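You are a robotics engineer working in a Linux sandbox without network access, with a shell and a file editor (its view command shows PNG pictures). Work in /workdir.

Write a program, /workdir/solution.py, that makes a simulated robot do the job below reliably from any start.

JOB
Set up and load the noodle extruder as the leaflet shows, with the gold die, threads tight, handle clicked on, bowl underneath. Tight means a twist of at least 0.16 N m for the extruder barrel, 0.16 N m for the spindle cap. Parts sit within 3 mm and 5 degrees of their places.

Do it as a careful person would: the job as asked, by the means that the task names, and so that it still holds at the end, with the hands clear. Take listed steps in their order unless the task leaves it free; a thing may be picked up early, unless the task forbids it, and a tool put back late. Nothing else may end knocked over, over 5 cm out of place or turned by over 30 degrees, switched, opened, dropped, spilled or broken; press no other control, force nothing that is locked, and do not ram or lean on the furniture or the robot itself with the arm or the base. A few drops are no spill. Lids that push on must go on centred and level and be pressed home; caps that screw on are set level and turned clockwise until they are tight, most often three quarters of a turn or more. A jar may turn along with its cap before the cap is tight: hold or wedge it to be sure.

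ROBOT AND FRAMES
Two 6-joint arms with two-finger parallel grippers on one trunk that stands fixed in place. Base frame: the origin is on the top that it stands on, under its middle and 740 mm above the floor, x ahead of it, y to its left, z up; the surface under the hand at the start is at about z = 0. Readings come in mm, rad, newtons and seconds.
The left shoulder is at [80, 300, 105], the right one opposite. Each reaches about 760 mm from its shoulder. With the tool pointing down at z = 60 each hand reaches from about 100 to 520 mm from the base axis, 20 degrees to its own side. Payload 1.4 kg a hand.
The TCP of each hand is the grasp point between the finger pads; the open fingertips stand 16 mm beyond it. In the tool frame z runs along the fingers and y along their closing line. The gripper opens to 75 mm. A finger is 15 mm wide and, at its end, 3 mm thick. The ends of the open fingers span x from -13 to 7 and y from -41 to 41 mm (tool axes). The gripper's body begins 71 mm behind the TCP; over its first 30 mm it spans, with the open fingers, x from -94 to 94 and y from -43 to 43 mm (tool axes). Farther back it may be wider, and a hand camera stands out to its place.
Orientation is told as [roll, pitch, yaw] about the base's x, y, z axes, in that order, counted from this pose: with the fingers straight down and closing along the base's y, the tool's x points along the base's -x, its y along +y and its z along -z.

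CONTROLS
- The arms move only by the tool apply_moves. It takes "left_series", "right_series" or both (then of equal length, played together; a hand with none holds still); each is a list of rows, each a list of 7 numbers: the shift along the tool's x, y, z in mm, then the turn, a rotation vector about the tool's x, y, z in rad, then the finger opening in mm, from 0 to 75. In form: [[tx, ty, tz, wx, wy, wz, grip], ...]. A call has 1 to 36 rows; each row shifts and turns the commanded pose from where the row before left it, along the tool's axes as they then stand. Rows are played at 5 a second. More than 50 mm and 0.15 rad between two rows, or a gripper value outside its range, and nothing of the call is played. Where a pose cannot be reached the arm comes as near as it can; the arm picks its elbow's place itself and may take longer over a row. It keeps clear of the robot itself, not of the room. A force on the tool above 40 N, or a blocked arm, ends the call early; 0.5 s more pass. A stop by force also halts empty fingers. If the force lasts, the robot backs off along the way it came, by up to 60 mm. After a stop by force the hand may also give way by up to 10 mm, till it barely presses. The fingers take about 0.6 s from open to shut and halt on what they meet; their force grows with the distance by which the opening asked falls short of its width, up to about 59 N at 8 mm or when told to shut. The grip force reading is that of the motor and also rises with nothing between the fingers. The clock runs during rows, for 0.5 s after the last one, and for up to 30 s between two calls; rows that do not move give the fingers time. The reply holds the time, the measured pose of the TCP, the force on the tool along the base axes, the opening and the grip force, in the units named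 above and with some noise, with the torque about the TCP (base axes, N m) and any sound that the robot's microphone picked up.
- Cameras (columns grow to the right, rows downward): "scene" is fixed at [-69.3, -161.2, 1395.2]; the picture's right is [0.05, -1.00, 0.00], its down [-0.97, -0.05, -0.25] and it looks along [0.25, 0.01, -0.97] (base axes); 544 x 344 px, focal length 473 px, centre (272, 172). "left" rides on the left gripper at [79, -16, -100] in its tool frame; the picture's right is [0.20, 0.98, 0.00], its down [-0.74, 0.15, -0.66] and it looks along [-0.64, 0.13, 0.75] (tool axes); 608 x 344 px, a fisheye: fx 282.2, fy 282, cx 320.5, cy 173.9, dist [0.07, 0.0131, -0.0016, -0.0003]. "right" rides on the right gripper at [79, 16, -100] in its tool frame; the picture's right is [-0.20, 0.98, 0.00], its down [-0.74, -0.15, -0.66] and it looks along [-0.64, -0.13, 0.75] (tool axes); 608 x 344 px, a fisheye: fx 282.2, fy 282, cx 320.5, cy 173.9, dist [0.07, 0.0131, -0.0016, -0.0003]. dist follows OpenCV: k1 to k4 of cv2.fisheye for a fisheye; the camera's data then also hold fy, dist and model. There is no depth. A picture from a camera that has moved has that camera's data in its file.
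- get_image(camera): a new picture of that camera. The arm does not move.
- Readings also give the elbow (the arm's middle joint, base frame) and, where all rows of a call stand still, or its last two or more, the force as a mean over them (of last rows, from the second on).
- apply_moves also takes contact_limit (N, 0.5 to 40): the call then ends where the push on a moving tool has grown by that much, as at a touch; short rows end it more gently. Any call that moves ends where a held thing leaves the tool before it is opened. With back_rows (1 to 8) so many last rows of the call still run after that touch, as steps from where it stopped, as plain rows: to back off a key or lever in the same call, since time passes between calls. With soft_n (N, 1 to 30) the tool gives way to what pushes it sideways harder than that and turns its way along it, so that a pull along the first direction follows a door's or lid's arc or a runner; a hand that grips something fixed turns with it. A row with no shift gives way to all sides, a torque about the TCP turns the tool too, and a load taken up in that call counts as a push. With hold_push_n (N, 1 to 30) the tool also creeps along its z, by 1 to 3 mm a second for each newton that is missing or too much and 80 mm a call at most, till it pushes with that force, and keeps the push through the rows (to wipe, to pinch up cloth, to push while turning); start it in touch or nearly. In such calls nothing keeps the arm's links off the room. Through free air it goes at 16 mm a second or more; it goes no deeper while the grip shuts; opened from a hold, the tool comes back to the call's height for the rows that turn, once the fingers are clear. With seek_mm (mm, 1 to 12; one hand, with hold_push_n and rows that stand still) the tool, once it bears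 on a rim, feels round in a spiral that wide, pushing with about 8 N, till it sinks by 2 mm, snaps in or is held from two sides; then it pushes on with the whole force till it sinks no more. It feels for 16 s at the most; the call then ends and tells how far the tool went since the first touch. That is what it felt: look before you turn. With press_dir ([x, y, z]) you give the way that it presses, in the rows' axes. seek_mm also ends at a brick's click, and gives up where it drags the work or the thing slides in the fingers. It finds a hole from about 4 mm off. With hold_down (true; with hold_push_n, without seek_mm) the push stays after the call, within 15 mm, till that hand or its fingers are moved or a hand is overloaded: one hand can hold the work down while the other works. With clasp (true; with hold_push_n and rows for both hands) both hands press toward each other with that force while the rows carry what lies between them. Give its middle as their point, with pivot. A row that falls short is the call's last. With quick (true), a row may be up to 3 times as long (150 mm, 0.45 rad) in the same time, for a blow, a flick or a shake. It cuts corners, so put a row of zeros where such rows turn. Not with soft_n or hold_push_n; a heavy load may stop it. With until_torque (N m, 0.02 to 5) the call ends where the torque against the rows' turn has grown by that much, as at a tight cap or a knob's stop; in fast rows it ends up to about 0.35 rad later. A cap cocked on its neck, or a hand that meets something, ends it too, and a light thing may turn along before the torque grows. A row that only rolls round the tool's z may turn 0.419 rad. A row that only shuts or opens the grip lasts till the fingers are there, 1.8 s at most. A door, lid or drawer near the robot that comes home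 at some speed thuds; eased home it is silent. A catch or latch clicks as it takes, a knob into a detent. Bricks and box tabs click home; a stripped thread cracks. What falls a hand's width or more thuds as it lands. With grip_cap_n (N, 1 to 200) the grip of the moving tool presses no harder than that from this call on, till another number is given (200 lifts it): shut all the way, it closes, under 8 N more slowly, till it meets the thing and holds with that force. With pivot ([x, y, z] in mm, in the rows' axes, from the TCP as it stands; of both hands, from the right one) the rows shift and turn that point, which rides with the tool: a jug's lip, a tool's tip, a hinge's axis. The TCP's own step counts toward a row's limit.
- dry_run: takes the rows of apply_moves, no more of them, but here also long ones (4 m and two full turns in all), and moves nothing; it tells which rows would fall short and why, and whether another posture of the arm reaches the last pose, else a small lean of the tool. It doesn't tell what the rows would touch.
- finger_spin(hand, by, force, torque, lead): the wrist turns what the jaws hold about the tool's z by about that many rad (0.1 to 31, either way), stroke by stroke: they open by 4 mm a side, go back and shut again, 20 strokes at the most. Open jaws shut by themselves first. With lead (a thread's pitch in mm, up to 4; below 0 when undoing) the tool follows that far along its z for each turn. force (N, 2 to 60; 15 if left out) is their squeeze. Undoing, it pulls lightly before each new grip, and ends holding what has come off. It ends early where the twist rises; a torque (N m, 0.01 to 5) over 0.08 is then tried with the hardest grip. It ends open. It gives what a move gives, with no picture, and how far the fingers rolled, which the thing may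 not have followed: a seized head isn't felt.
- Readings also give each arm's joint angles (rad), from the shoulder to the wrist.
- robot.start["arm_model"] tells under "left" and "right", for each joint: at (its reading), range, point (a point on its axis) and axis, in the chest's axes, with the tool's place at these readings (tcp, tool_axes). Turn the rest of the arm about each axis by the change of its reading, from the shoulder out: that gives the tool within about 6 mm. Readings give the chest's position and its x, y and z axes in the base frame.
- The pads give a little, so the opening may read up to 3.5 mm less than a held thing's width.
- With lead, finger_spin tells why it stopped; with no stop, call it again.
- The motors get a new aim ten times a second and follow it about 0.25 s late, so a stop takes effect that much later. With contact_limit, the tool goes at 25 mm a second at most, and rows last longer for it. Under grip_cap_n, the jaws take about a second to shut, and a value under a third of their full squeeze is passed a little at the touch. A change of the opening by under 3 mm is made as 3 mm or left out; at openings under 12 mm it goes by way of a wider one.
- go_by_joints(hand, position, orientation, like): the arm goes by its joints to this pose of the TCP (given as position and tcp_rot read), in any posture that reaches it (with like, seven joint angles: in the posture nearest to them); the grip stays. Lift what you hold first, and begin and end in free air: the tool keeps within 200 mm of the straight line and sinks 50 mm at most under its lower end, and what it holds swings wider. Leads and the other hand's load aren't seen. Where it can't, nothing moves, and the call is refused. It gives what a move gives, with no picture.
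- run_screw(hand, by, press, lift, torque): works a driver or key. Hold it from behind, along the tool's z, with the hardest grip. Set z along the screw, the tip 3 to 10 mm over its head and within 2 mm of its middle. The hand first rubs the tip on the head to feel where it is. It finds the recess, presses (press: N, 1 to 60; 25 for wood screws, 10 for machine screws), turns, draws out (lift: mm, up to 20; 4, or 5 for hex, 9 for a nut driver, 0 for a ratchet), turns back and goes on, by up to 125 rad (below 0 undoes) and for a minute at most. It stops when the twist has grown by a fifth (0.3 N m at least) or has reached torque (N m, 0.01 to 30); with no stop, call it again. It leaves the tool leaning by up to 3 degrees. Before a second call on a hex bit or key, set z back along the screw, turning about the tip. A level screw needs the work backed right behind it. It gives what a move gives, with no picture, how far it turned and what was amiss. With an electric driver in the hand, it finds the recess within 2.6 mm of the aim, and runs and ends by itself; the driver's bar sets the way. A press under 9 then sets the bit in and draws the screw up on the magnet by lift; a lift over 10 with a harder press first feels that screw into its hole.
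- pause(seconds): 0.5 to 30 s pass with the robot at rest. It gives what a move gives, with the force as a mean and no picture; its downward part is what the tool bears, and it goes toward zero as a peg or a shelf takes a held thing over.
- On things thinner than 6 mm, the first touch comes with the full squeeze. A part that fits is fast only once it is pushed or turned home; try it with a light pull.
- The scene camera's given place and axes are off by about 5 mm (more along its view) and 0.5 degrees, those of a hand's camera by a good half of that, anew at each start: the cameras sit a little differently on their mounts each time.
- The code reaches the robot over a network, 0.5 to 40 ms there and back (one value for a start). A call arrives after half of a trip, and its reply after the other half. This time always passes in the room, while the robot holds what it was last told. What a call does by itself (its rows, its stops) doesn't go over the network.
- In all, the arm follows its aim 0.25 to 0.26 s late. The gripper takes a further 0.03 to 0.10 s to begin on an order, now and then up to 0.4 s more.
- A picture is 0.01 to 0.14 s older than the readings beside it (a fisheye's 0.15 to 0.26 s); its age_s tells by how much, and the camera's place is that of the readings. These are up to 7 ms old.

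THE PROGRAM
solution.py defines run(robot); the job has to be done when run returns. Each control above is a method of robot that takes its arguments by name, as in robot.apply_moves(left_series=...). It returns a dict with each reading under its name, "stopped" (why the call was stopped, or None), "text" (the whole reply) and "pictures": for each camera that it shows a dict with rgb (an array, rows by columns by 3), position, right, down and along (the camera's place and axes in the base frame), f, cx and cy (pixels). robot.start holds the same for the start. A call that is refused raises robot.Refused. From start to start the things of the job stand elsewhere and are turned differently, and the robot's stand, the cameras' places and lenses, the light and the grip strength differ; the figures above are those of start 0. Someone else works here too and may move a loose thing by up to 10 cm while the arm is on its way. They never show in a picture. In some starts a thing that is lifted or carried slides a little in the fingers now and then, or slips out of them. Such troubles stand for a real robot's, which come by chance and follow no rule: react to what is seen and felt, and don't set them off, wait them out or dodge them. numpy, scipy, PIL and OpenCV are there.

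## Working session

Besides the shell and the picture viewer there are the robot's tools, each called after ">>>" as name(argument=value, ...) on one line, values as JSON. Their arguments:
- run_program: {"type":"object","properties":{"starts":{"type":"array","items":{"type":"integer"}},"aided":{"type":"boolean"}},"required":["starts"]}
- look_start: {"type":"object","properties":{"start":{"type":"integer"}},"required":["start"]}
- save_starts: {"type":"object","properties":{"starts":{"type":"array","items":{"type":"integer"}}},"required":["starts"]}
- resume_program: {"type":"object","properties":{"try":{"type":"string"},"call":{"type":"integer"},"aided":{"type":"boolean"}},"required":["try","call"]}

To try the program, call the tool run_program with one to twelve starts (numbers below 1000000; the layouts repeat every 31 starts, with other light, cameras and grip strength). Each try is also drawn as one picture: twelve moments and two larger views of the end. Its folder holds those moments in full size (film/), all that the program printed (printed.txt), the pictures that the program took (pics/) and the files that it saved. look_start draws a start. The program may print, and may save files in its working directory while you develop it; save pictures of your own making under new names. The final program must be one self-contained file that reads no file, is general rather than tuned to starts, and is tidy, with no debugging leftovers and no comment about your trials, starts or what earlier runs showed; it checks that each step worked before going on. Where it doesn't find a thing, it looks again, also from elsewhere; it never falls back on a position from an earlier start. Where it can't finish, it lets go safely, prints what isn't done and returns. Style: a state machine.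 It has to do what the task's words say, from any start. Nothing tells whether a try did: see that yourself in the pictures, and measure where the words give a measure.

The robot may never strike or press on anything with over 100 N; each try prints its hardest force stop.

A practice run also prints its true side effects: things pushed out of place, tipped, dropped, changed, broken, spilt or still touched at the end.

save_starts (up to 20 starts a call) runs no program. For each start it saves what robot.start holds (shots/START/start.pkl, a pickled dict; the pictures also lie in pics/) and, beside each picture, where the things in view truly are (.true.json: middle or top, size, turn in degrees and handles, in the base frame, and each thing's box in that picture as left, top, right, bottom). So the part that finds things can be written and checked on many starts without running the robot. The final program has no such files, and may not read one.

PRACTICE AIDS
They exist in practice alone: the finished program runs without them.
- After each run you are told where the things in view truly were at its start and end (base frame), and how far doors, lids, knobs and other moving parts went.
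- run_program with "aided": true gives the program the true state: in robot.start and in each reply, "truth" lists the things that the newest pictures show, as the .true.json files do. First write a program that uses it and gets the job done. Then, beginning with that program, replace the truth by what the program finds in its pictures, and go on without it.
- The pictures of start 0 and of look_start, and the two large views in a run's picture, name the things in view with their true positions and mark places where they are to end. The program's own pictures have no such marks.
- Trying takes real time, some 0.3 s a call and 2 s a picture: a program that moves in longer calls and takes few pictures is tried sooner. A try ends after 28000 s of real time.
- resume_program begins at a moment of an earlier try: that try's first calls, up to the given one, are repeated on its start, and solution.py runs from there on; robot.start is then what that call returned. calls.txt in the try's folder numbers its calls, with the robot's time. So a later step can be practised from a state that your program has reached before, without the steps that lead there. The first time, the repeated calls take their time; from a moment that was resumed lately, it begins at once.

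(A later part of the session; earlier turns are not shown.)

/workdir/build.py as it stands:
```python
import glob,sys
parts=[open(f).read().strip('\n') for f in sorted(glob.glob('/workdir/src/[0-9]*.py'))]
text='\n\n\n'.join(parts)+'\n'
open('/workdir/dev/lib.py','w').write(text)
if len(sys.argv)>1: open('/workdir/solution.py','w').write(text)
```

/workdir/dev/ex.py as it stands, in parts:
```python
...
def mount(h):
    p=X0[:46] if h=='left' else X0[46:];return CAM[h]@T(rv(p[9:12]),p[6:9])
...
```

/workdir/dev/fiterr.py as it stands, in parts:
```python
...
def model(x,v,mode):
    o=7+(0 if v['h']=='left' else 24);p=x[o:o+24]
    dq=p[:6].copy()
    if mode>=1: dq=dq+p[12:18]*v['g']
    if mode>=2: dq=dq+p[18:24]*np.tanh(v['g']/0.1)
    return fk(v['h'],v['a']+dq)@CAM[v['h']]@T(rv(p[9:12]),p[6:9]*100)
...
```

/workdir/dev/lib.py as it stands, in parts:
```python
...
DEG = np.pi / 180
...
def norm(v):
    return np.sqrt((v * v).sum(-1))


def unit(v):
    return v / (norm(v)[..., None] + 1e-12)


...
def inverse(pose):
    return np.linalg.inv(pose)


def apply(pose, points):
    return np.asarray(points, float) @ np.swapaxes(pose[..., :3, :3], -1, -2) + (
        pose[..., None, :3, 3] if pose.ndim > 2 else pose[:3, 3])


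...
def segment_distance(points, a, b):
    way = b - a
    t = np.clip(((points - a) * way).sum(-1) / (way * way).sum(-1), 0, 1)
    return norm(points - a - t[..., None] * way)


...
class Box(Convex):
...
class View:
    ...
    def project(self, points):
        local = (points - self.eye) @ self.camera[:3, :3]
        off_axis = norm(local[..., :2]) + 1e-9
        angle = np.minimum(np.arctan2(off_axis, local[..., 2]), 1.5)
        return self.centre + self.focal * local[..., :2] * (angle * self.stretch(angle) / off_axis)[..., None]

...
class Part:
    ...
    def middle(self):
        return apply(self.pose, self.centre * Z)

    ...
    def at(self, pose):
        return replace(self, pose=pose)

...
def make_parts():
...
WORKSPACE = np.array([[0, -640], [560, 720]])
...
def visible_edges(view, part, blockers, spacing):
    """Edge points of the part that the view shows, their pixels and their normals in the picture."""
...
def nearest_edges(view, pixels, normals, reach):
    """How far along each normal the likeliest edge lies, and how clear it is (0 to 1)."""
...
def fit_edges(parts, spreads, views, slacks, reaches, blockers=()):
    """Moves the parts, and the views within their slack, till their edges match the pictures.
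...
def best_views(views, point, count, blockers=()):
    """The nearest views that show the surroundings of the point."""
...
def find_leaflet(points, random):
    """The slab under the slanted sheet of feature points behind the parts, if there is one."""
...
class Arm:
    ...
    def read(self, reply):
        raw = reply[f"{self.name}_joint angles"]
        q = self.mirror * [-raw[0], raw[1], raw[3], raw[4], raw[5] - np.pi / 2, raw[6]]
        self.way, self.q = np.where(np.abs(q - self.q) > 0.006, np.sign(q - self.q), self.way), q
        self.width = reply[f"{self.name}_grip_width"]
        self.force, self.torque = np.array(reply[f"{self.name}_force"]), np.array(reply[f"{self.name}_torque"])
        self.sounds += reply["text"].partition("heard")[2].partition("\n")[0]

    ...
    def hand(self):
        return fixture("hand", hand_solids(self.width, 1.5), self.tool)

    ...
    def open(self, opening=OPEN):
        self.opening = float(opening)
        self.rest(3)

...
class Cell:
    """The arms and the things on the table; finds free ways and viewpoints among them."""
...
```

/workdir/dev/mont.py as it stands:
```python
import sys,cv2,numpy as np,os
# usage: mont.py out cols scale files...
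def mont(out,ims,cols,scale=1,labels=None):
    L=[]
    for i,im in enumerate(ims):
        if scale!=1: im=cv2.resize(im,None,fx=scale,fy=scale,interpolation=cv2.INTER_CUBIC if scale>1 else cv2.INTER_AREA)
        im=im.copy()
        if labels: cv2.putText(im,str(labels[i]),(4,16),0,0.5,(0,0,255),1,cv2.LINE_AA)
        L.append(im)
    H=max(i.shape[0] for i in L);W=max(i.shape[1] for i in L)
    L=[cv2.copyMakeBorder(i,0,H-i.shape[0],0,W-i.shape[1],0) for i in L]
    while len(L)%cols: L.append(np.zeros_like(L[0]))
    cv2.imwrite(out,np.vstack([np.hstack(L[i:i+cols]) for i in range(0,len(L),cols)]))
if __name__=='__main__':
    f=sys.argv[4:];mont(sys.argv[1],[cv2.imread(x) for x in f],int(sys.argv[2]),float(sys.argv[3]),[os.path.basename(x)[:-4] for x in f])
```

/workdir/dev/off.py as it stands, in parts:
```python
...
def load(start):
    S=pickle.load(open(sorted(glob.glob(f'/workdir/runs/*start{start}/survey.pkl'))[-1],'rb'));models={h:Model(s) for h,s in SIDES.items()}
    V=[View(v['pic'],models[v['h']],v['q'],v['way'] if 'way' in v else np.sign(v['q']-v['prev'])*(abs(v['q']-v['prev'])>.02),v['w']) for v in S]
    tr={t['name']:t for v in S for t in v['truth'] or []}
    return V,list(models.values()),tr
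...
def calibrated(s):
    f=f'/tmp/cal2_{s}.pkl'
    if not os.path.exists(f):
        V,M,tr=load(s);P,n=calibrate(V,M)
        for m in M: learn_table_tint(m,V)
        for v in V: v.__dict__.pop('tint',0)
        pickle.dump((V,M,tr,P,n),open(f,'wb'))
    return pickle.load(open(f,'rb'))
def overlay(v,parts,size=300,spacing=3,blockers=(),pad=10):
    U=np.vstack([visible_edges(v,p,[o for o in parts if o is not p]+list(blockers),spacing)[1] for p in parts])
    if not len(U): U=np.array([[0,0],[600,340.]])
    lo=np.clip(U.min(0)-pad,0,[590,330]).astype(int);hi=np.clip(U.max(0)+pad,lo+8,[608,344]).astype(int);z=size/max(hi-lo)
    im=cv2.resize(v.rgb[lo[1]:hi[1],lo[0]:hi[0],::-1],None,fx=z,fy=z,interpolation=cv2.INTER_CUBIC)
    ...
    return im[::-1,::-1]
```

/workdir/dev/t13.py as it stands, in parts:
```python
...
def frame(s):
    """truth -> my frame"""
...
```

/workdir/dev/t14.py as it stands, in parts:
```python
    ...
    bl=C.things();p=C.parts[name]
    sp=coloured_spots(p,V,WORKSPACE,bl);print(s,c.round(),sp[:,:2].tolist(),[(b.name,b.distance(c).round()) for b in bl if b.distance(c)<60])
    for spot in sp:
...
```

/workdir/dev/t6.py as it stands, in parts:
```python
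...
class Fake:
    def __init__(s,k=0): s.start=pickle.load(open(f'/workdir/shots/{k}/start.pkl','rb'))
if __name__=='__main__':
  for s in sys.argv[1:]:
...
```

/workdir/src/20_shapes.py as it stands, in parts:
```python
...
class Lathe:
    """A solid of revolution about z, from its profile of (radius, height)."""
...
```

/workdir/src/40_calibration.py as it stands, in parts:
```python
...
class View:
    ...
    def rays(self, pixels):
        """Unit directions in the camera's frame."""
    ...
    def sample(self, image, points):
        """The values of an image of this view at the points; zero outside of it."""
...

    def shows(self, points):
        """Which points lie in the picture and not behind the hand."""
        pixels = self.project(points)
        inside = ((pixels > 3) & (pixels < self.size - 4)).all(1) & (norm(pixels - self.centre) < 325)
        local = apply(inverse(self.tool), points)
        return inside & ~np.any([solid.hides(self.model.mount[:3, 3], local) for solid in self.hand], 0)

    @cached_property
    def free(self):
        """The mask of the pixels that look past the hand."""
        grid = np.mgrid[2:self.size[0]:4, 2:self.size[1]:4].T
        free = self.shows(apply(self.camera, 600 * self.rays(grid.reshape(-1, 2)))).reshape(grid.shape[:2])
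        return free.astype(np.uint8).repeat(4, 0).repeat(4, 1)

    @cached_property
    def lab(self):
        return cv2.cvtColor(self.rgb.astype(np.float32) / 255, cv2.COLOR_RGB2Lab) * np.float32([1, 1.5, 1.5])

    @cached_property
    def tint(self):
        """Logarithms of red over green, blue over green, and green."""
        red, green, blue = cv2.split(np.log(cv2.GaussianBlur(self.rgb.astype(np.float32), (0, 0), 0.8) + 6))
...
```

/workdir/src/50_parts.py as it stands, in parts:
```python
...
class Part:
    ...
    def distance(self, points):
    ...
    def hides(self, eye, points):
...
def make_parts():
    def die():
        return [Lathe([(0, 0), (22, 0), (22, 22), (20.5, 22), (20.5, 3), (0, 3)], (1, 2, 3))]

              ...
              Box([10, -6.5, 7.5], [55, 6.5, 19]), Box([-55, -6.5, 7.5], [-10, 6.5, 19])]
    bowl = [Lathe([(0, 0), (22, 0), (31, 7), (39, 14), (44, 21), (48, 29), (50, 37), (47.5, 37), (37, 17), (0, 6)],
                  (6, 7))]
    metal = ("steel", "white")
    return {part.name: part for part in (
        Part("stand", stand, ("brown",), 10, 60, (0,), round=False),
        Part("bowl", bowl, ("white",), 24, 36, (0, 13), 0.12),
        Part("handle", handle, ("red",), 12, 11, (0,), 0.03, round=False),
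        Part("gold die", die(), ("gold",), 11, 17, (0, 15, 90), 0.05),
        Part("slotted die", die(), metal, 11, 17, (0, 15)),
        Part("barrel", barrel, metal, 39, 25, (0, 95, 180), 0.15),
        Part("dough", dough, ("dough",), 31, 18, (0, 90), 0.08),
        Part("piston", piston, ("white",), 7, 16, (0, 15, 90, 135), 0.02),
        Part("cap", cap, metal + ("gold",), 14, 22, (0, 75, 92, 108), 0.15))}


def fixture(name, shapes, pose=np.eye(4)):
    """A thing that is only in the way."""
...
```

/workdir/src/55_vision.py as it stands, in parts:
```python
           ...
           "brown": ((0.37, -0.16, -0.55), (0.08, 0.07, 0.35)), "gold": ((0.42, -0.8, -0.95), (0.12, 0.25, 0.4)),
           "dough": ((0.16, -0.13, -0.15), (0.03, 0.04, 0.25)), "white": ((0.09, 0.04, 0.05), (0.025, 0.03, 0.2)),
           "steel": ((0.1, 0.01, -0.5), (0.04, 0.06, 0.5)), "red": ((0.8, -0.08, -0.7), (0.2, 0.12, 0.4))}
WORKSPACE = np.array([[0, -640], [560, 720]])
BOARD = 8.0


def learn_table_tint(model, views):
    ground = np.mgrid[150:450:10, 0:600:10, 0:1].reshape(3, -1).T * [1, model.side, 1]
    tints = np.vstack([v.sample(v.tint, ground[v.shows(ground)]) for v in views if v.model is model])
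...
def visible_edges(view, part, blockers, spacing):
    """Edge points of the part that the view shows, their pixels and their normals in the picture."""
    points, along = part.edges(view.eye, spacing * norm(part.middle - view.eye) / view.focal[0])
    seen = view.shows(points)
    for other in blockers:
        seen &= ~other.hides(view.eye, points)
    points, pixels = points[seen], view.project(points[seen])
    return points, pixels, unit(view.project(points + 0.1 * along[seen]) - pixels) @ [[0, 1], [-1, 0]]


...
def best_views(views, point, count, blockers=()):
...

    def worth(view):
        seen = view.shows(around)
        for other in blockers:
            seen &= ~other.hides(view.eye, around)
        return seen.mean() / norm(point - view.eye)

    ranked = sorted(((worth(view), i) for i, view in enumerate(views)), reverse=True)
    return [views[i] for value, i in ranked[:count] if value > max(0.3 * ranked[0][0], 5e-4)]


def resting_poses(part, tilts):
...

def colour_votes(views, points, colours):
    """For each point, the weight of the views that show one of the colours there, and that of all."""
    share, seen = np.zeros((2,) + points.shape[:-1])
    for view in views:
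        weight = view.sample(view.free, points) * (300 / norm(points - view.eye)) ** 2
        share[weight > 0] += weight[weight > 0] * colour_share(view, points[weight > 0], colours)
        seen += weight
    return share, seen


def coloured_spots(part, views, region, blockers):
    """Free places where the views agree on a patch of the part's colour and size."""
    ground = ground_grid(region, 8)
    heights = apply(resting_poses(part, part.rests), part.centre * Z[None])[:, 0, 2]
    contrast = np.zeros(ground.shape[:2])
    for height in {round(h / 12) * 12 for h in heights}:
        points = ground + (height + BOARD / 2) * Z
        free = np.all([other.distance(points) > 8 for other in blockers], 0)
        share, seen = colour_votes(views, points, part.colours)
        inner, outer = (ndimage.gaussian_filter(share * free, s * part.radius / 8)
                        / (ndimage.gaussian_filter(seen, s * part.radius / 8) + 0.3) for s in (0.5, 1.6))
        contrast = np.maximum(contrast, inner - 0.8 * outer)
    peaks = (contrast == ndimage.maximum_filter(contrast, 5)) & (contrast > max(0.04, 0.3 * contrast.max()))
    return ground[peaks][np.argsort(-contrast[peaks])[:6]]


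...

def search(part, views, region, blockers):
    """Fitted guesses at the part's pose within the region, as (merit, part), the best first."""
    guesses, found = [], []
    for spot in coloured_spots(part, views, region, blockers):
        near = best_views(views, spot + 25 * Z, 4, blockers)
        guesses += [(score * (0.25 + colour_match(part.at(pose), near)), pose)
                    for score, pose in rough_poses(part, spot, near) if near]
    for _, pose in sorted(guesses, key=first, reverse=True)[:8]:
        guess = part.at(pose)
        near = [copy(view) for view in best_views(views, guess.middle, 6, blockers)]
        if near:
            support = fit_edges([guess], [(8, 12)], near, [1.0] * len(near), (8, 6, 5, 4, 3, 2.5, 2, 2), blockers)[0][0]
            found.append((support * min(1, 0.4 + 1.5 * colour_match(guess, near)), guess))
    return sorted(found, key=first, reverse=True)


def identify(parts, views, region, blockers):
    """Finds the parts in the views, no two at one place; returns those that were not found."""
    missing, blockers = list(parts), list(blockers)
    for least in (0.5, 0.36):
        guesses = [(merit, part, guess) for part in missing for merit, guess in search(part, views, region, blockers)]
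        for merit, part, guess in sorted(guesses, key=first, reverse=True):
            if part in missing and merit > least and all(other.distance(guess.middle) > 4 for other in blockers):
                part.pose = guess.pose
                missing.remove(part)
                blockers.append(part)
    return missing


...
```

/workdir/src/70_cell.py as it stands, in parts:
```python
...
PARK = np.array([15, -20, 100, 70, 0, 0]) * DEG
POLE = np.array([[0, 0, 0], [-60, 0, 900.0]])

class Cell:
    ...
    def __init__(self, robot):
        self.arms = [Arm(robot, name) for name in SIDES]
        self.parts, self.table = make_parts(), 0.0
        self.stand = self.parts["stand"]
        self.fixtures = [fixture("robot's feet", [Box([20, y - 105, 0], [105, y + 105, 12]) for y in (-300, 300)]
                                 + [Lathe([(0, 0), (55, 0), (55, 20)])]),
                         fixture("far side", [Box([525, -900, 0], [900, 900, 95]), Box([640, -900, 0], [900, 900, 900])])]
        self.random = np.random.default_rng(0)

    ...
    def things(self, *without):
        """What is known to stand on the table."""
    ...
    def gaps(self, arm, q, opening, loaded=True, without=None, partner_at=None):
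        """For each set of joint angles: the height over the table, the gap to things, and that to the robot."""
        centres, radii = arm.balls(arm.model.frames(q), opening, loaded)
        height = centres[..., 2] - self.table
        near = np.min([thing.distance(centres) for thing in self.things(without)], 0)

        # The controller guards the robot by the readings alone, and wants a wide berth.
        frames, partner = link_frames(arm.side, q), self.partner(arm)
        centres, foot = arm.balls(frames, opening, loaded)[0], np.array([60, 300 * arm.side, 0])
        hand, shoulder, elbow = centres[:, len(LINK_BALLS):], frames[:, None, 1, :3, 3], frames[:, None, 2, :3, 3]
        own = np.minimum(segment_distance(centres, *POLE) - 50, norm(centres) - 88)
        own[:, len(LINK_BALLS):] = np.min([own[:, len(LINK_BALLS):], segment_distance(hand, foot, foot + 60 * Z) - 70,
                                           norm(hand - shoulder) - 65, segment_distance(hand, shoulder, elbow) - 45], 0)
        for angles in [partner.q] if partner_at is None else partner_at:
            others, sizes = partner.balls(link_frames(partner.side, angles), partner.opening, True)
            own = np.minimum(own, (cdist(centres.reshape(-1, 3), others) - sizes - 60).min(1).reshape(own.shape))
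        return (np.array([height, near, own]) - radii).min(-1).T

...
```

View /workdir/view/a.png

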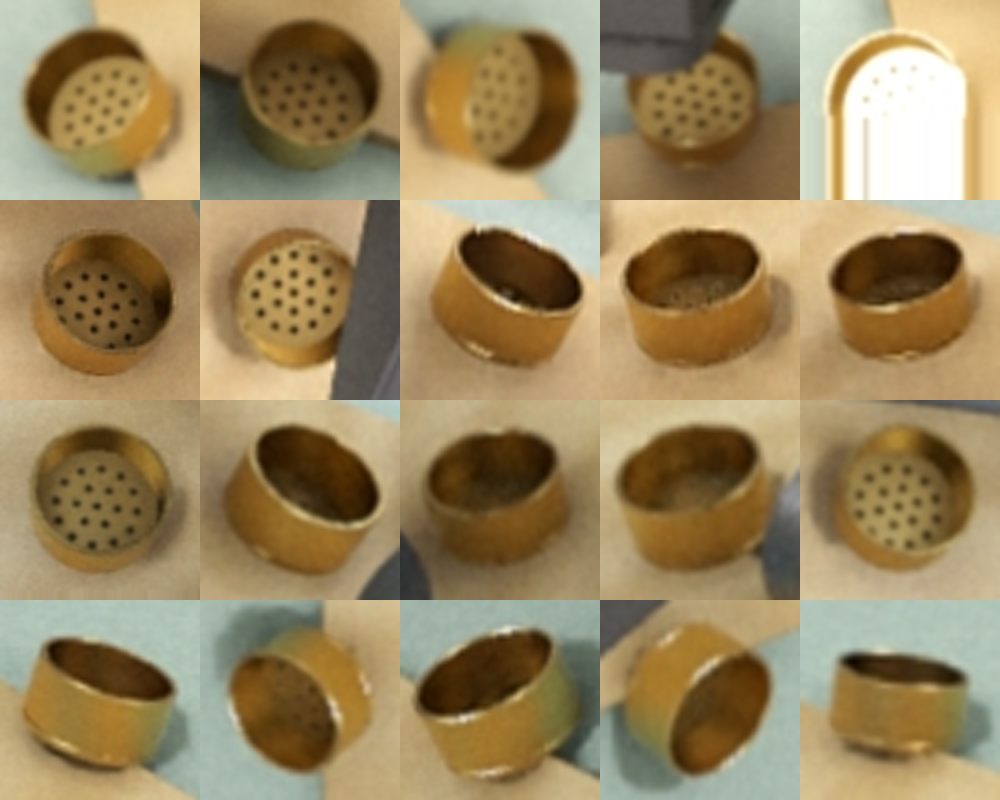

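```bash
cd /workdir; cat > dev/ed.py <<'EOF'
def sub(f,a,b):
    f='/workdir/src/'+f;t=open(f).read();assert t.count(a)==1,(f,a,t.count(a));open(f,'w').write(t.replace(a,b))
EOF
python3 - <<'EOF'
import sys;sys.path.insert(0,'dev')
from ed import sub
sub('40_calibration.py','''    @cached_property
    def free(self):
        """The mask of the pixels that look past the hand."""
        grid = np.mgrid[2:self.size[0]:4, 2:self.size[1]:4].T
        free = self.shows(apply(self.camera, 600 * self.rays(grid.reshape(-1, 2)))).reshape(grid.shape[:2])
        return free.astype(np.uint8).repeat(4, 0).repeat(4, 1)
''','''    def past(self, blockers, step=8):
        """The mask of the pixels that look past the hand and the blockers."""
        grid = np.mgrid[step // 2:self.size[0]:step, step // 2:self.size[1]:step].T
        far = apply(self.camera, 900 * self.rays(grid.reshape(-1, 2)))
        return self.shows(far, blockers).reshape(grid.shape[:2]).astype(np.uint8).repeat(step, 0).repeat(step, 1)

    @cached_property
    def free(self):
        return self.past((), 4)
''')
sub('40_calibration.py','''    def shows(self, points):
        """Which points lie in the picture and not behind the hand."""''','''    def shows(self, points, blockers=()):
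        """Which points lie in the picture, and not behind the hand or a blocker."""''')
sub('40_calibration.py','''        return inside & ~np.any([solid.hides(self.model.mount[:3, 3], local) for solid in self.hand], 0)
''','''        return inside & ~np.any([solid.hides(self.model.mount[:3, 3], local) for solid in self.hand]
                                + [other.hides(self.eye, points) for other in blockers], 0)
''')
sub('55_vision.py','''    seen = view.shows(points)
    for other in blockers:
        seen &= ~other.hides(view.eye, points)
''','''    seen = view.shows(points, blockers)
''')
sub('55_vision.py','''
    def worth(view):
        seen = view.shows(around)
        for other in blockers:
            seen &= ~other.hides(view.eye, around)
        return seen.mean() / norm(point - view.eye)

    ranked = sorted(((worth(view), i) for i, view in enumerate(views)), reverse=True)
    return [views[i] for value, i in ranked[:count] if value > max(0.3 * ranked[0][0], 5e-4)]
''','''    worth = np.array([view.shows(around, blockers).mean() / norm(point - view.eye) for view in views])
    return [views[i] for i in np.argsort(-worth)[:count] if worth[i] > max(0.3 * worth.max(), 5e-4)]
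''')
sub('55_vision.py','def colour_votes(views, points, colours):','def colour_votes(views, masks, points, colours):')
sub('55_vision.py','''    for view in views:
        weight = view.sample(view.free, points)''','''    for view, mask in zip(views, masks):
        weight = view.sample(mask, points)''')
sub('55_vision.py','''def coloured_spots(part, views, region, blockers):
    """Free places''','''def coloured_spots(part, views, masks, region):
    """Places''')
sub('55_vision.py','''        points = ground + (height + BOARD / 2) * Z
        free = np.all([other.distance(points) > 8 for other in blockers], 0)
        share, seen = colour_votes(views, points, part.colours)
        inner, outer = (ndimage.gaussian_filter(share * free, s''','''        share, seen = colour_votes(views, masks, ground + (height + BOARD / 2) * Z, part.colours)
        inner, outer = (ndimage.gaussian_filter(share, s''')
sub('55_vision.py','def search(part, views, region, blockers):','def search(part, views, masks, region, blockers):')
sub('55_vision.py','coloured_spots(part, views, region, blockers)','coloured_spots(part, views, masks, region)')
sub('55_vision.py','''    missing, blockers = list(parts), list(blockers)
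    for least in (0.5, 0.36):
        guesses = [(merit, part, guess) for part in missing for merit, guess in search(part, views, region, blockers)]
''','''    missing, blockers = list(parts), [*blockers, TRUNK]
    for least in (0.5, 0.36):
        masks = [view.past(blockers) for view in views if missing]
        guesses = [(merit, part, guess) for part in missing
                   for merit, guess in search(part, views, masks, region, blockers)]
''')
sub('55_vision.py','''           "dough": (''','''           "pale gold": ((0.29, -0.53, -0.55), (0.05, 0.07, 0.35)),
           "dough": (''')
sub('55_vision.py','''BOARD = 8.0
''','''BOARD = 8.0
TRUNK = fixture("trunk", [Lathe([(0, 0), (55, 0), (55, 10), (20, 10), (20, 300)])] + [
    shape for y in (-300, 300) for shape in (Box([20, y - 105, 0], [105, y + 105, 10]),
                                             Lathe([(0, 0), (50, 0), (50, 150), (0, 150)], at=(60, y, 0)))])
''')
sub('50_parts.py','die(), ("gold",)','die(), ("gold", "pale gold")')
sub('50_parts.py','metal + ("gold",)','metal')
sub('50_parts.py','(20.5, 3), (0, 3)], (1, 2, 3))','(20.5, 3), (0, 3)], (1, 2, 3, 4))')
sub('70_cell.py','''        self.fixtures = [fixture("robot's feet", [Box([20, y - 105, 0], [105, y + 105, 12]) for y in (-300, 300)]
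                                 + [Lathe([(0, 0), (55, 0), (55, 20)])]),
                         fixture("far side", [Box([525, -900, 0], [900, 900, 95]), Box([640, -900, 0], [900, 900, 900])])]
''','''        self.fixtures = []
''')
sub('70_cell.py','''POLE = np''','''UNSURVEYED = fixture("far side", [Box([525, -900, 0], [900, 900, 95]), Box([640, -900, 0], [900, 900, 900])])
POLE = np''')
sub('70_cell.py','for thing in self.things(without)], 0)','for thing in [*self.things(without), UNSURVEYED]], 0)')
EOF
python3 build.py;(python3 dev/t6.py 33 37 38 39 40 > /tmp/a.txt &  python3 dev/t6.py 41 42 43 44 45 > /tmp/b.txt; wait); cat /tmp/a.txt /tmp/b.txt | sed 's/leaflet.*//'
```

```text
start 33 t32 [-0.1  0.   2.8] [-17.4  16.9   2.4] missing [] 
 stand 1 -1 -1 T0 | bowl -1 3 1 T0 | handle 1 2 0 T2 | gold d 1 -2 -1 T1 | slotte 0 -3 1 T0 | barrel 0 -2 1 T-0 | dough 0 2 0 T0 | piston 0 2 0 T-0 | cap -1 -2 1 T-1 |
start 37 t31 [-0.4 -0.3  0.2] [ 7.9 -3.   2.8] missing [] 
 stand 0 0 -1 T1 | bowl 0 2 0 T1 | handle 0 1 -1 T2 | gold d 1 -1 1 T2 | slotte 0 -2 0 T1 | barrel 0 -1 -1 T-1 | dough 1 2 -1 T1 | piston 0 1 2 T-1 | cap -1 -1 2 T-2 |
start 38 t31 [-0.3 -0.3 -3.8] [ -0.9 -15.8   2.9] missing [] 
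 stand 1 1 -2 T1 | bowl -1 1 0 T1 | handle 0 1 -1 T2 | gold d 0 -1 -2 T0 | slotte 1 -2 1 T1 | barrel 1 -1 2 T-1 | dough 0 0 0 T1 | piston 0 1 1 T1 | cap -1 0 0 T-3 |
start 39 t31 [-0.1 -0.3  1. ] [8.  3.8 3. ] missing [] 
 stand 0 0 0 T1 | bowl -1 0 1 T1 | handle 2 1 -3 T1 | gold d 0 -1 -2 T3 | slotte 0 -1 0 T1 | barrel -1 0 1 T-0 | dough 0 1 1 T0 | piston 0 0 2 T-1 | cap 1 0 1 T-0 |
start 40 t40 [-0.  -0.8 -0. ] [ 7.9 -0.2  4. ] missing [] 
 stand -1 1 0 T1 | bowl -1 -1 0 T1 | handle 1 -1 -3 T2 | gold d 2 0 -3 T2 | slotte -1 0 1 T4 | barrel 0 0 1 T-0 | dough 0 0 1 T1 | piston -1 -1 3 T2 | cap 0 2 -1 T1 |
start 41 t30 [-0.1 -0.6  0. ] [-1.6 -3.2  5.8] missing [] 
 stand 1 1 -1 T1 | bowl 0 -2 0 T1 | handle 1 -1 -4 T3 | gold d 1 2 -3 T3 | slotte 1 1 -1 T5 | barrel 0 0 3 T1 | dough -2 0 2 T0 | piston 0 -1 2 T1 | cap -2 -1 2 T-2 |
start 42 t42 [ 0.1 -0.3  0.7] [-16.9   3.6   4.4] missing [] 
 stand 1 0 1 T1 | bowl -1 1 -1 T1 | handle 0 0 -2 T4 | gold d 0 -1 0 T-2 | slotte 0 -1 0 T5 | barrel -1 -1 0 T-0 | dough 2 0 3 T4 | piston 0 1 0 T0 | cap -330 224 33 T-40 |
start 43 t30 [-0.2 -0.5 -0.4] [1.3 0.1 4.2] missing [] 
 stand 0 -1 -1 T1 | bowl -1 0 1 T1 | handle 1 0 -1 T2 | gold d 0 1 0 T1 | slotte 0 -1 0 T0 | barrel 0 1 0 T-1 | dough 1 1 -2 T1 | piston -1 0 3 T1 | cap 1 0 0 T-1 |
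start 44 t35 [-0.2 -0.4  1. ] [4.  4.4 4.5] missing [] 
 stand -1 -1 0 T1 | bowl 0 -1 1 T1 | handle 1 -1 -3 T3 | gold d -1 1 1 T3 | slotte 1 2 -1 T1 | barrel 1 1 -1 T-0 | dough 2 0 -2 T0 | piston -1 0 3 T0 | cap -1 1 2 T-1 |
start 45 t37 [-0.2 -0.2  0.6] [8.5 3.3 2.4] missing [] 
 stand -1 0 -1 T1 | bowl 0 -1 1 T1 | handle 1 -1 -2 T2 | gold d 0 1 0 T2 | slotte 0 0 -1 T3 | barrel -1 1 1 T-0 | dough 0 0 -2 T1 | piston -1 0 2 T2 | cap 0 0 1 T-0 |
```

```bash
cd /workdir; sed -i 's/sp=coloured_spots(p,V,WORKSPACE,bl)/bl+=[TRUNK];sp=coloured_spots(p,V,[v.past(bl) for v in V],WORKSPACE);sp=np.vstack([sp,(c+[12,-20,0])*[1,1,0],(c-[12,-20,0])*[1,1,0]])/' dev/t14.py; python3 dev/t14.py 42:cap; python3 - <<'EOF'
import sys;sys.path.insert(0,'/workdir/dev')
from off import *
from t13 import frame
from t6 import Fake
s='42';V,M,tr,P,n=calibrated(s);T=frame(s);F=pickle.load(open(f'/tmp/found{s}.pkl','rb'));c=Cell(Fake());p=c.parts['cap'];bl=find_leaflet(P[n>2],c.random)+[c.parts[k].at(F[k]) for k in F if k!='cap']+[TRUNK]
R=search(p,V,[v.past(bl) for v in V],WORKSPACE,bl);print([(round(m,2),g.middle.round()) for m,g in R])
g=R[0][1];ims=[overlay(v,[g],250,pad=20) for v in best_views(V,g.middle,6,bl)]
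t=apply(T,tr['spindle cap']['centre'])
for v in best_views(V,t,12,bl):
    u=v.project(t);r=70*282/norm(t-v.eye);im=cv2.getRectSubPix(v.rgb,(int(2*r),int(2*r)),tuple(u));ims.append(cv2.resize(im,(250,250),interpolation=cv2.INTER_CUBIC)[::-1,::-1,::-1])
mont('/workdir/view/a.png',ims,6)
EOF
```

```text
42 [408. 108.  16.] [[504.0, -184.0], [64.0, -392.0], [56.0, 0.0], [0.0, -48.0], [0.0, 48.0], [104.0, 360.0], [419.60416723789444, 88.2651940819589], [395.60416723789444, 128.2651940819589]] [('leaflet', np.float64(42.0))]
   0.19 col 0.78 err 11 -> sup 0.32 err 6
   0.12 col 0.86 err 60 -> sup 0.23 err 59
   0.15 col 0.77 err 16 -> sup 0.33 err 8
   0.13 col 0.90 err 67 -> sup 0.20 err 69
   0.11 col 0.75 err 24 -> sup 0.17 err 24
   0.13 col 0.85 err 32 -> sup 0.20 err 32
   0.15 col 0.85 err 57 -> sup 0.21 err 58
   0.14 col 0.77 err 23 -> sup 0.17 err 24
   0.15 col 0.83 err 38 -> sup 0.21 err 41
   0.19 col 0.84 err 12 -> sup 0.30 err 7
   0.16 col 0.87 err 55 -> sup 0.17 err 57
   0.12 col 0.21 err 59 -> sup 0.13 err 60
[(np.float64(0.43), array([111., 337.,  40.])), (np.float64(0.25), array([ 48., -13.,  26.])), (np.float64(0.24), array([ 14., -43.,  27.])), (np.float64(0.22), array([ 22., -37.,  30.])), (np.float64(0.21), array([22., 39., 32.])), (np.float64(0.21), array([22., 39., 32.])), (np.float64(0.2), array([100., 348.,  28.])), (np.float64(0.2), array([101., 344.,  30.]))]
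```

View /workdir/view/a.png

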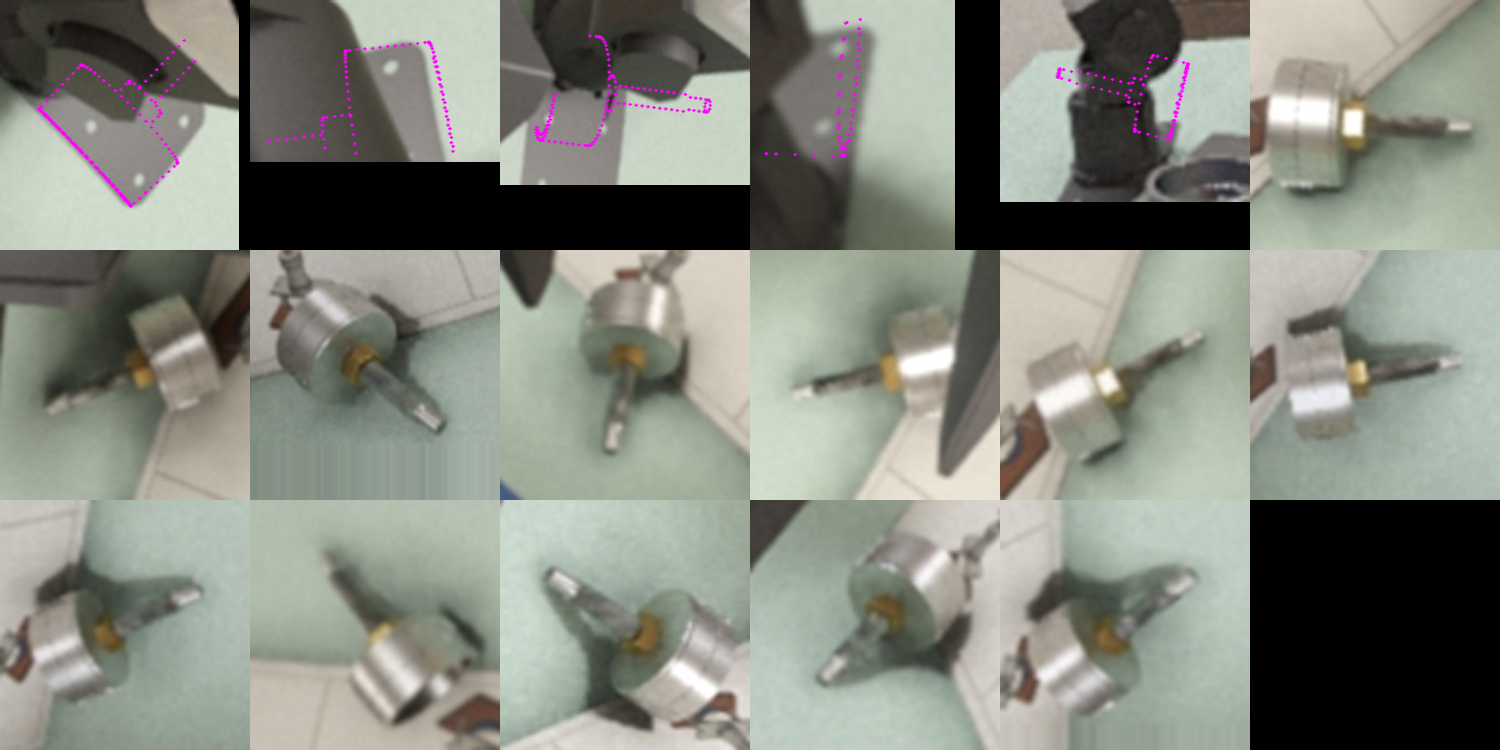

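```bash
cd /workdir; cat > dev/dims.py <<'EOF'
from off import *
def params(part):
    out=[]
    for k,s in enumerate(part.shapes):
        if isinstance(s,Lathe):
            out+=[(k,'r',r) for r in np.unique(s.profile[:,0]) if r>0]+[(k,'z',z) for z in np.unique(s.profile[:,1])]
            if norm(s.at[:2])>0: out+=[(k,'at',0),(k,'at',1)]
        elif isinstance(s,Box): out+=[(k,'low',i) for i in range(3)]+[(k,'high',i) for i in range(3)]
    return out
def fields(part,P,loc,owner):
    F=np.zeros((len(loc),len(P),3))
    for j,(k,kind,v) in enumerate(P):
        s=part.shapes[k];m=owner==k
        if kind in('r','z'):
            p=loc-s.at;r=norm(p[:,:2]);rad=unit(p*[1,1,0]);rz=np.c_[r,p[:,2]]
            d=np.array([segment_distance(rz,a,b) for a,b in zip(s.profile,s.profile[1:])]);seg=d.argmin(0);a,b=s.profile[seg],s.profile[seg+1];t=norm(rz-a)/norm(b-a);c=0 if kind=='r' else 1
            w=m*((a[:,c]==v)*(1-t)+(b[:,c]==v)*t);F[:,j]=w[:,None]*(rad if kind=='r' else Z)
        elif kind=='at': F[m,j,v]=1
        else: F[m&(abs(loc[:,v]-getattr(s,kind)[v])<1e-3),j,v]=1
    return F
def change(part,P,d):
    for k,s in enumerate(part.shapes):
        mine=[(kind,v,x) for (kk,kind,v),x in zip(P,d) if kk==k]
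        if isinstance(s,Lathe):
            pr=s.profile.copy();at=s.at.copy()
            for kind,v,x in mine:
                if kind=='at': at[v]+=x
                else: c=int(kind=='z');pr[s.profile[:,c]==v,c]+=x
            part.shapes[k]=Lathe(pr,s.rims,at,s.outline)
        elif isinstance(s,Box):
            b=dict(low=s.low.copy(),high=s.high.copy())
            for kind,v,x in mine: b[kind][v]+=x
            part.shapes[k]=Box(b['low'],b['high'],s.drawn)
def refit(part,cases,its=4,reach=2.5,fixed=()):
    """cases: [pose, views, blockers]"""
    for it in range(its):
        P=params(part);n=len(P);H=np.zeros((n,n));g=np.zeros(n);sup=[];cl=np.zeros(n);ct=np.zeros(n)
        for case in cases:
            p=part.at(case[0]);vs=[copy(v) for v in case[1]];sup.append(fit_edges([p],[(4,6)],vs,[1.]*len(vs),(4,3,2.5,2,2),case[2])[0][0]);case[0]=p.pose
            m=n+6+6*len(vs);N=np.diag(np.r_[np.zeros(n),[1/16]*3,[1/.01]*3,np.tile([1]*3+[1/(.25*DEG)**2]*3,len(vs))]);G=np.zeros(m)
            for j,v in enumerate(vs):
                pts,pix,nor=visible_edges(v,p,case[2],3)
                if len(pts)<4: continue
                off,clear=nearest_edges(v,pix,nor,reach);rate=np.stack([((v.project(pts+.1*a)-pix)*nor).sum(1)*10 for a in np.eye(3)],1)
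                loc=apply(inverse(p.pose),pts);owner=np.argmin([np.min([segment_distance(np.c_[norm((loc-s.at)[:,:2]),loc[:,2]-s.at[2]],a,b) for a,b in zip(s.profile,s.profile[1:])],0) if isinstance(s,Lathe) else abs(s.distance(loc)) for s in p.shapes],0)
                F=fields(part,P,loc,owner);S=np.zeros((len(pts),m));S[:,:n]=np.einsum('ijk,ik->ij',F,rate@p.pose[:3,:3]);S[:,n:n+6]=np.c_[rate,np.cross(pts-p.middle,rate)];S[:,n+6+6*j:n+12+6*j]=-np.c_[rate,np.cross(pts-v.eye,rate)]
                w=clear/(1+(off/(.4*reach))**2);N+=S.T@(S*w[:,None]);G+=S.T@(w*off);u=norm(F)>.5;cl+=(clear*np.exp(-(off/1.1)**2))@u;ct+=u.sum(0)
            K=N[:n,n:]@np.linalg.inv(N[n:,n:]);H+=N[:n,:n]-K@N[n:,:n];g+=G[:n]-K@G[n:]
        pri=np.array([1e6 if (k,kind,v) in fixed else 4. for k,kind,v in P]);C=np.linalg.inv(H+np.diag(pri));d=C@g*1.3;change(part,P,d)
        if it in(0,its-1): print(part.name,'support',np.round(sup,2),np.mean(sup).round(3))
    print('  ',' '.join(f'{k}{kind}{v:.1f}{x:+.1f}({c/(t+1):.2f},{int(t)})' for (k,kind,v),x,c,t in zip(P,d,cl,ct)))
    for s in part.shapes: print('  ',(s.profile.round(1).tolist(),s.at.round(1).tolist()) if isinstance(s,Lathe) else (s.low.round(1).tolist(),s.high.round(1).tolist()))
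if __name__=='__main__':
    parts=make_parts();D={s:(calibrated(s)[0],pickle.load(open(f'/tmp/found{s}.pkl','rb'))) for s in '33 37 38 39 40 41 43 44 45'.split()}
    for name in sys.argv[1:]:
        cases=[]
        for s,(V,F) in D.items():
            bl=[parts[k].at(F[k]) for k in F if k!=name];cases.append([F[name],best_views(V,parts[name].at(F[name]).middle,6,bl),bl])
        refit(parts[name],cases,8,fixed=[(0,'z',0)]+([(2,'z',93)] if name=='stand' else []))
        mont(f'view/{name[:4]}.png',[overlay(v,[parts[name].at(c[0])],300,4) for c in cases[:6] for v in [copy(w) for w in c[1][:2]] if fit_edges([parts[name].at(c[0])],[(.01,.01)],[v],[1.],(3,2,2)) is not None],6)
EOF
(python3 dev/dims.py cap barrel "gold die" piston > /tmp/a.txt & python3 dev/dims.py stand handle dough bowl > /tmp/b.txt; wait); cat /tmp/a.txt /tmp/b.txt
```

```text
cap support [0.58 0.56 0.54 0.66 0.38 0.54 0.73 0.6  0.56] 0.571
cap support [0.7  0.69 0.64 0.73 0.51 0.66 0.73 0.67 0.64] 0.664
   0r25.8+0.0(0.75,1852) 0r28.6+0.0(0.67,4846) 0z-1.5-0.0(0.69,4490) 0z23.0+0.0(0.00,0) 0z28.1+0.0(0.68,2208) 1r10.0-0.0(0.57,580) 1z26.5+0.0(0.49,65) 1z38.0+0.0(0.58,515) 2r3.5+0.1(0.51,617) 2r5.3+0.0(0.68,925) 2z36.0+0.0(0.67,432) 2z80.0-0.0(0.67,563) 2z90.1-0.0(0.50,543)
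   ([[0.0, 23.0], [25.9, 23.0], [25.9, -1.5], [28.6, -1.5], [28.6, 28.1], [0.0, 28.1]], [0.0, 0.0, 0.0])
   ([[10.0, 26.5], [10.0, 38.0], [0.0, 38.0]], [0.0, 0.0, 0.0])
   ([[5.3, 36.0], [5.3, 80.0], [3.7, 80.0], [3.7, 90.1], [0.0, 90.1]], [0.0, 0.0, 0.0])
barrel support [0.6  0.7  0.58 0.69 0.5  0.66 0.66 0.6  0.59] 0.621
barrel support [0.64 0.74 0.61 0.74 0.48 0.67 0.67 0.58 0.62] 0.637
   0r22.6+0.0(0.00,0) 0r28.4+0.3(0.64,1663) 0r29.9-0.0(0.61,4179) 0z-0.1+0.0(0.65,3717) 0z14.9-0.0(0.56,2125) 1r24.6+0.0(0.66,1298) 1r25.2+0.0(0.69,3099) 1z15.0-0.0(0.75,826) 1z78.0+0.0(0.66,3567)
   ([[28.7, 14.9], [28.7, -0.1], [29.9, -0.1], [29.9, 14.9], [22.6, 14.9]], [0.0, 0.0, 0.0])
   ([[25.2, 15.0], [25.2, 78.0], [24.7, 78.0], [24.7, 15.0]], [0.0, 0.0, 0.0])
gold die support [0.65 0.67 0.64 0.64 0.54 0.7  0.63 0.63 0.6 ] 0.635
gold die support [0.71 0.72 0.71 0.74 0.64 0.76 0.67 0.76 0.65] 0.706
   0r21.2-0.0(0.71,3596) 0r21.3-0.0(0.72,4194) 0z0.9+0.0(0.63,1692) 0z0.9+0.0(0.65,1988) 0z21.4+0.0(0.78,4088)
   ([[0.0, 0.9], [21.3, 0.9], [21.3, 21.5], [21.2, 21.5], [21.2, 0.9], [0.0, 0.9]], [0.0, 0.0, 0.0])
piston support [0.72 0.77 0.7  0.77 0.7  0.75 0.79 0.77 0.74] 0.744
piston support [0.76 0.79 0.73 0.78 0.7  0.77 0.82 0.79 0.76] 0.768
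   0r22.0-0.0(0.89,2995) 0z-0.0-0.0(0.77,986) 0z8.2-0.0(0.95,2000) 1r7.7+0.0(0.50,1070) 1z9.5+0.0(0.58,188) 1z22.4-0.0(0.48,868)
   ([[0.0, -0.0], [22.0, -0.0], [22.0, 8.2], [0.0, 8.2]], [0.0, 0.0, 0.0])
   ([[7.7, 9.5], [7.7, 22.4], [0.0, 22.4]], [0.0, 0.0, 0.0])
stand support [0.68 0.73 0.74 0.76 0.7  0.7  0.72 0.69 0.71] 0.715
stand support [0.72 0.8  0.8  0.81 0.76 0.75 0.79 0.75 0.77] 0.772
   0low0.0+0.0(0.74,1709) 0low1.0-0.0(0.79,3151) 0low2.0+0.0(0.78,2067) 0high0.0-0.0(0.76,1378) 0high1.0-0.0(0.94,1190) 0high2.0+0.0(0.80,5361) 1low0.0+0.0(0.80,1173) 1low1.0-0.0(0.85,3638) 1low2.0-0.0(0.78,2245) 1high0.0-0.0(0.80,1091) 1high1.0-0.0(0.87,1923) 1high2.0-0.0(0.87,5580) 2r17.7+0.0(0.00,0) 2r22.9-0.0(0.79,1934) 2r26.2-0.0(0.57,2532) 2z80.1-0.0(0.46,130) 2z92.0-0.0(0.67,4283) 3r5.6-0.0(0.53,361) 3z15.0+0.0(0.53,271) 3z76.0-0.0(0.50,84) 3at0.0-0.0(0.53,361) 3at1.0-0.1(0.53,361) 4r5.4+0.0(0.62,542) 4z15.0-0.0(0.62,387) 4z76.0-0.0(0.63,150) 4at0.0+0.0(0.62,542) 4at1.0-0.0(0.62,542)
   ([-89.9, -75.1, 6.2], [89.7, 64.1, 13.8])
   ([-80.1, -34.2, 75.0], [80.0, 33.8, 80.2])
   ([[26.2, 80.1], [26.2, 91.9], [22.9, 91.9], [22.9, 80.1], [17.7, 80.1]], [0.0, 0.0, 0.0])
   ([[5.5, 15.0], [5.5, 76.0]], [70.1, -0.3, 0.0])
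   ([[5.4, 15.0], [5.4, 76.0]], [-70.5, -0.3, 0.0])
handle support [0.64 0.74 0.64 0.77 0.65 0.71 0.66 0.7  0.65] 0.683
handle support [0.69 0.78 0.71 0.79 0.71 0.75 0.71 0.75 0.72] 0.735
   0r11.7-0.0(0.83,1944) 0z0.5-0.0(0.86,579) 0z21.2-0.0(0.81,1354) 1low0.0+0.0(0.00,0) 1low1.0+0.0(0.70,872) 1low2.0-0.0(0.76,586) 1high0.0+0.0(0.00,0) 1high1.0-0.0(0.73,967) 1high2.0-0.0(0.70,1253) 2low0.0+0.0(0.00,0) 2low1.0+0.0(0.70,875) 2low2.0-0.0(0.76,604) 2high0.0+0.0(0.00,0) 2high1.0+0.0(0.68,897) 2high2.0-0.0(0.66,1168)
   ([[0.0, 0.5], [11.7, 0.5], [11.7, 21.2], [0.0, 21.2]], [0.0, 0.0, 0.0])
   ([10.0, -6.4, 7.6], [55.0, 6.7, 16.5])
   ([-55.0, -6.7, 7.4], [-10.0, 6.4, 16.5])
dough support [0.55 0.62 0.62 0.58 0.57 0.61 0.65 0.58 0.62] 0.599
dough support [0.61 0.66 0.66 0.62 0.61 0.58 0.66 0.59 0.67] 0.629
   0r16.5-0.0(0.67,14) 0r18.9-0.0(0.64,4031) 0z-0.0+0.0(0.72,38) 0z4.0-0.0(0.69,1686) 0z58.4-0.0(0.60,2392) 0z61.6+0.0(0.72,23)
   ([[0.0, 0.0], [16.5, 0.0], [18.9, 4.0], [18.9, 58.4], [16.5, 61.6], [0.0, 61.6]], [0.0, 0.0, 0.0])
bowl support [0.89 0.9  0.89 0.78 0.87 0.88 0.91 0.85 0.89] 0.872
bowl support [0.94 0.92 0.94 0.82 0.92 0.92 0.94 0.9  0.93] 0.915
   0r21.6+0.0(0.00,0) 0r30.3+0.0(0.00,0) 0r37.0-0.0(0.00,0) 0r41.9-0.3(0.23,10) 0r42.1-0.4(0.66,23) 0r45.5+0.0(0.91,50) 0r47.4+0.0(0.94,4378) 0r50.3+0.0(0.91,4613) 0z0.2+0.0(0.00,0) 0z6.0+0.0(0.00,0) 0z8.0+0.0(0.00,0) 0z12.9+0.0(0.23,10) 0z17.0-0.0(0.00,0) 0z19.6+0.1(0.72,32) 0z29.3-0.0(0.90,72) 0z37.5-0.1(0.92,9014)
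   ([[0.0, 0.2], [21.6, 0.2], [30.3, 8.0], [41.6, 12.9], [41.7, 19.7], [45.5, 29.3], [50.3, 37.4], [47.4, 37.4], [37.0, 17.0], [0.0, 6.0]], [0.0, 0.0, 0.0])
```

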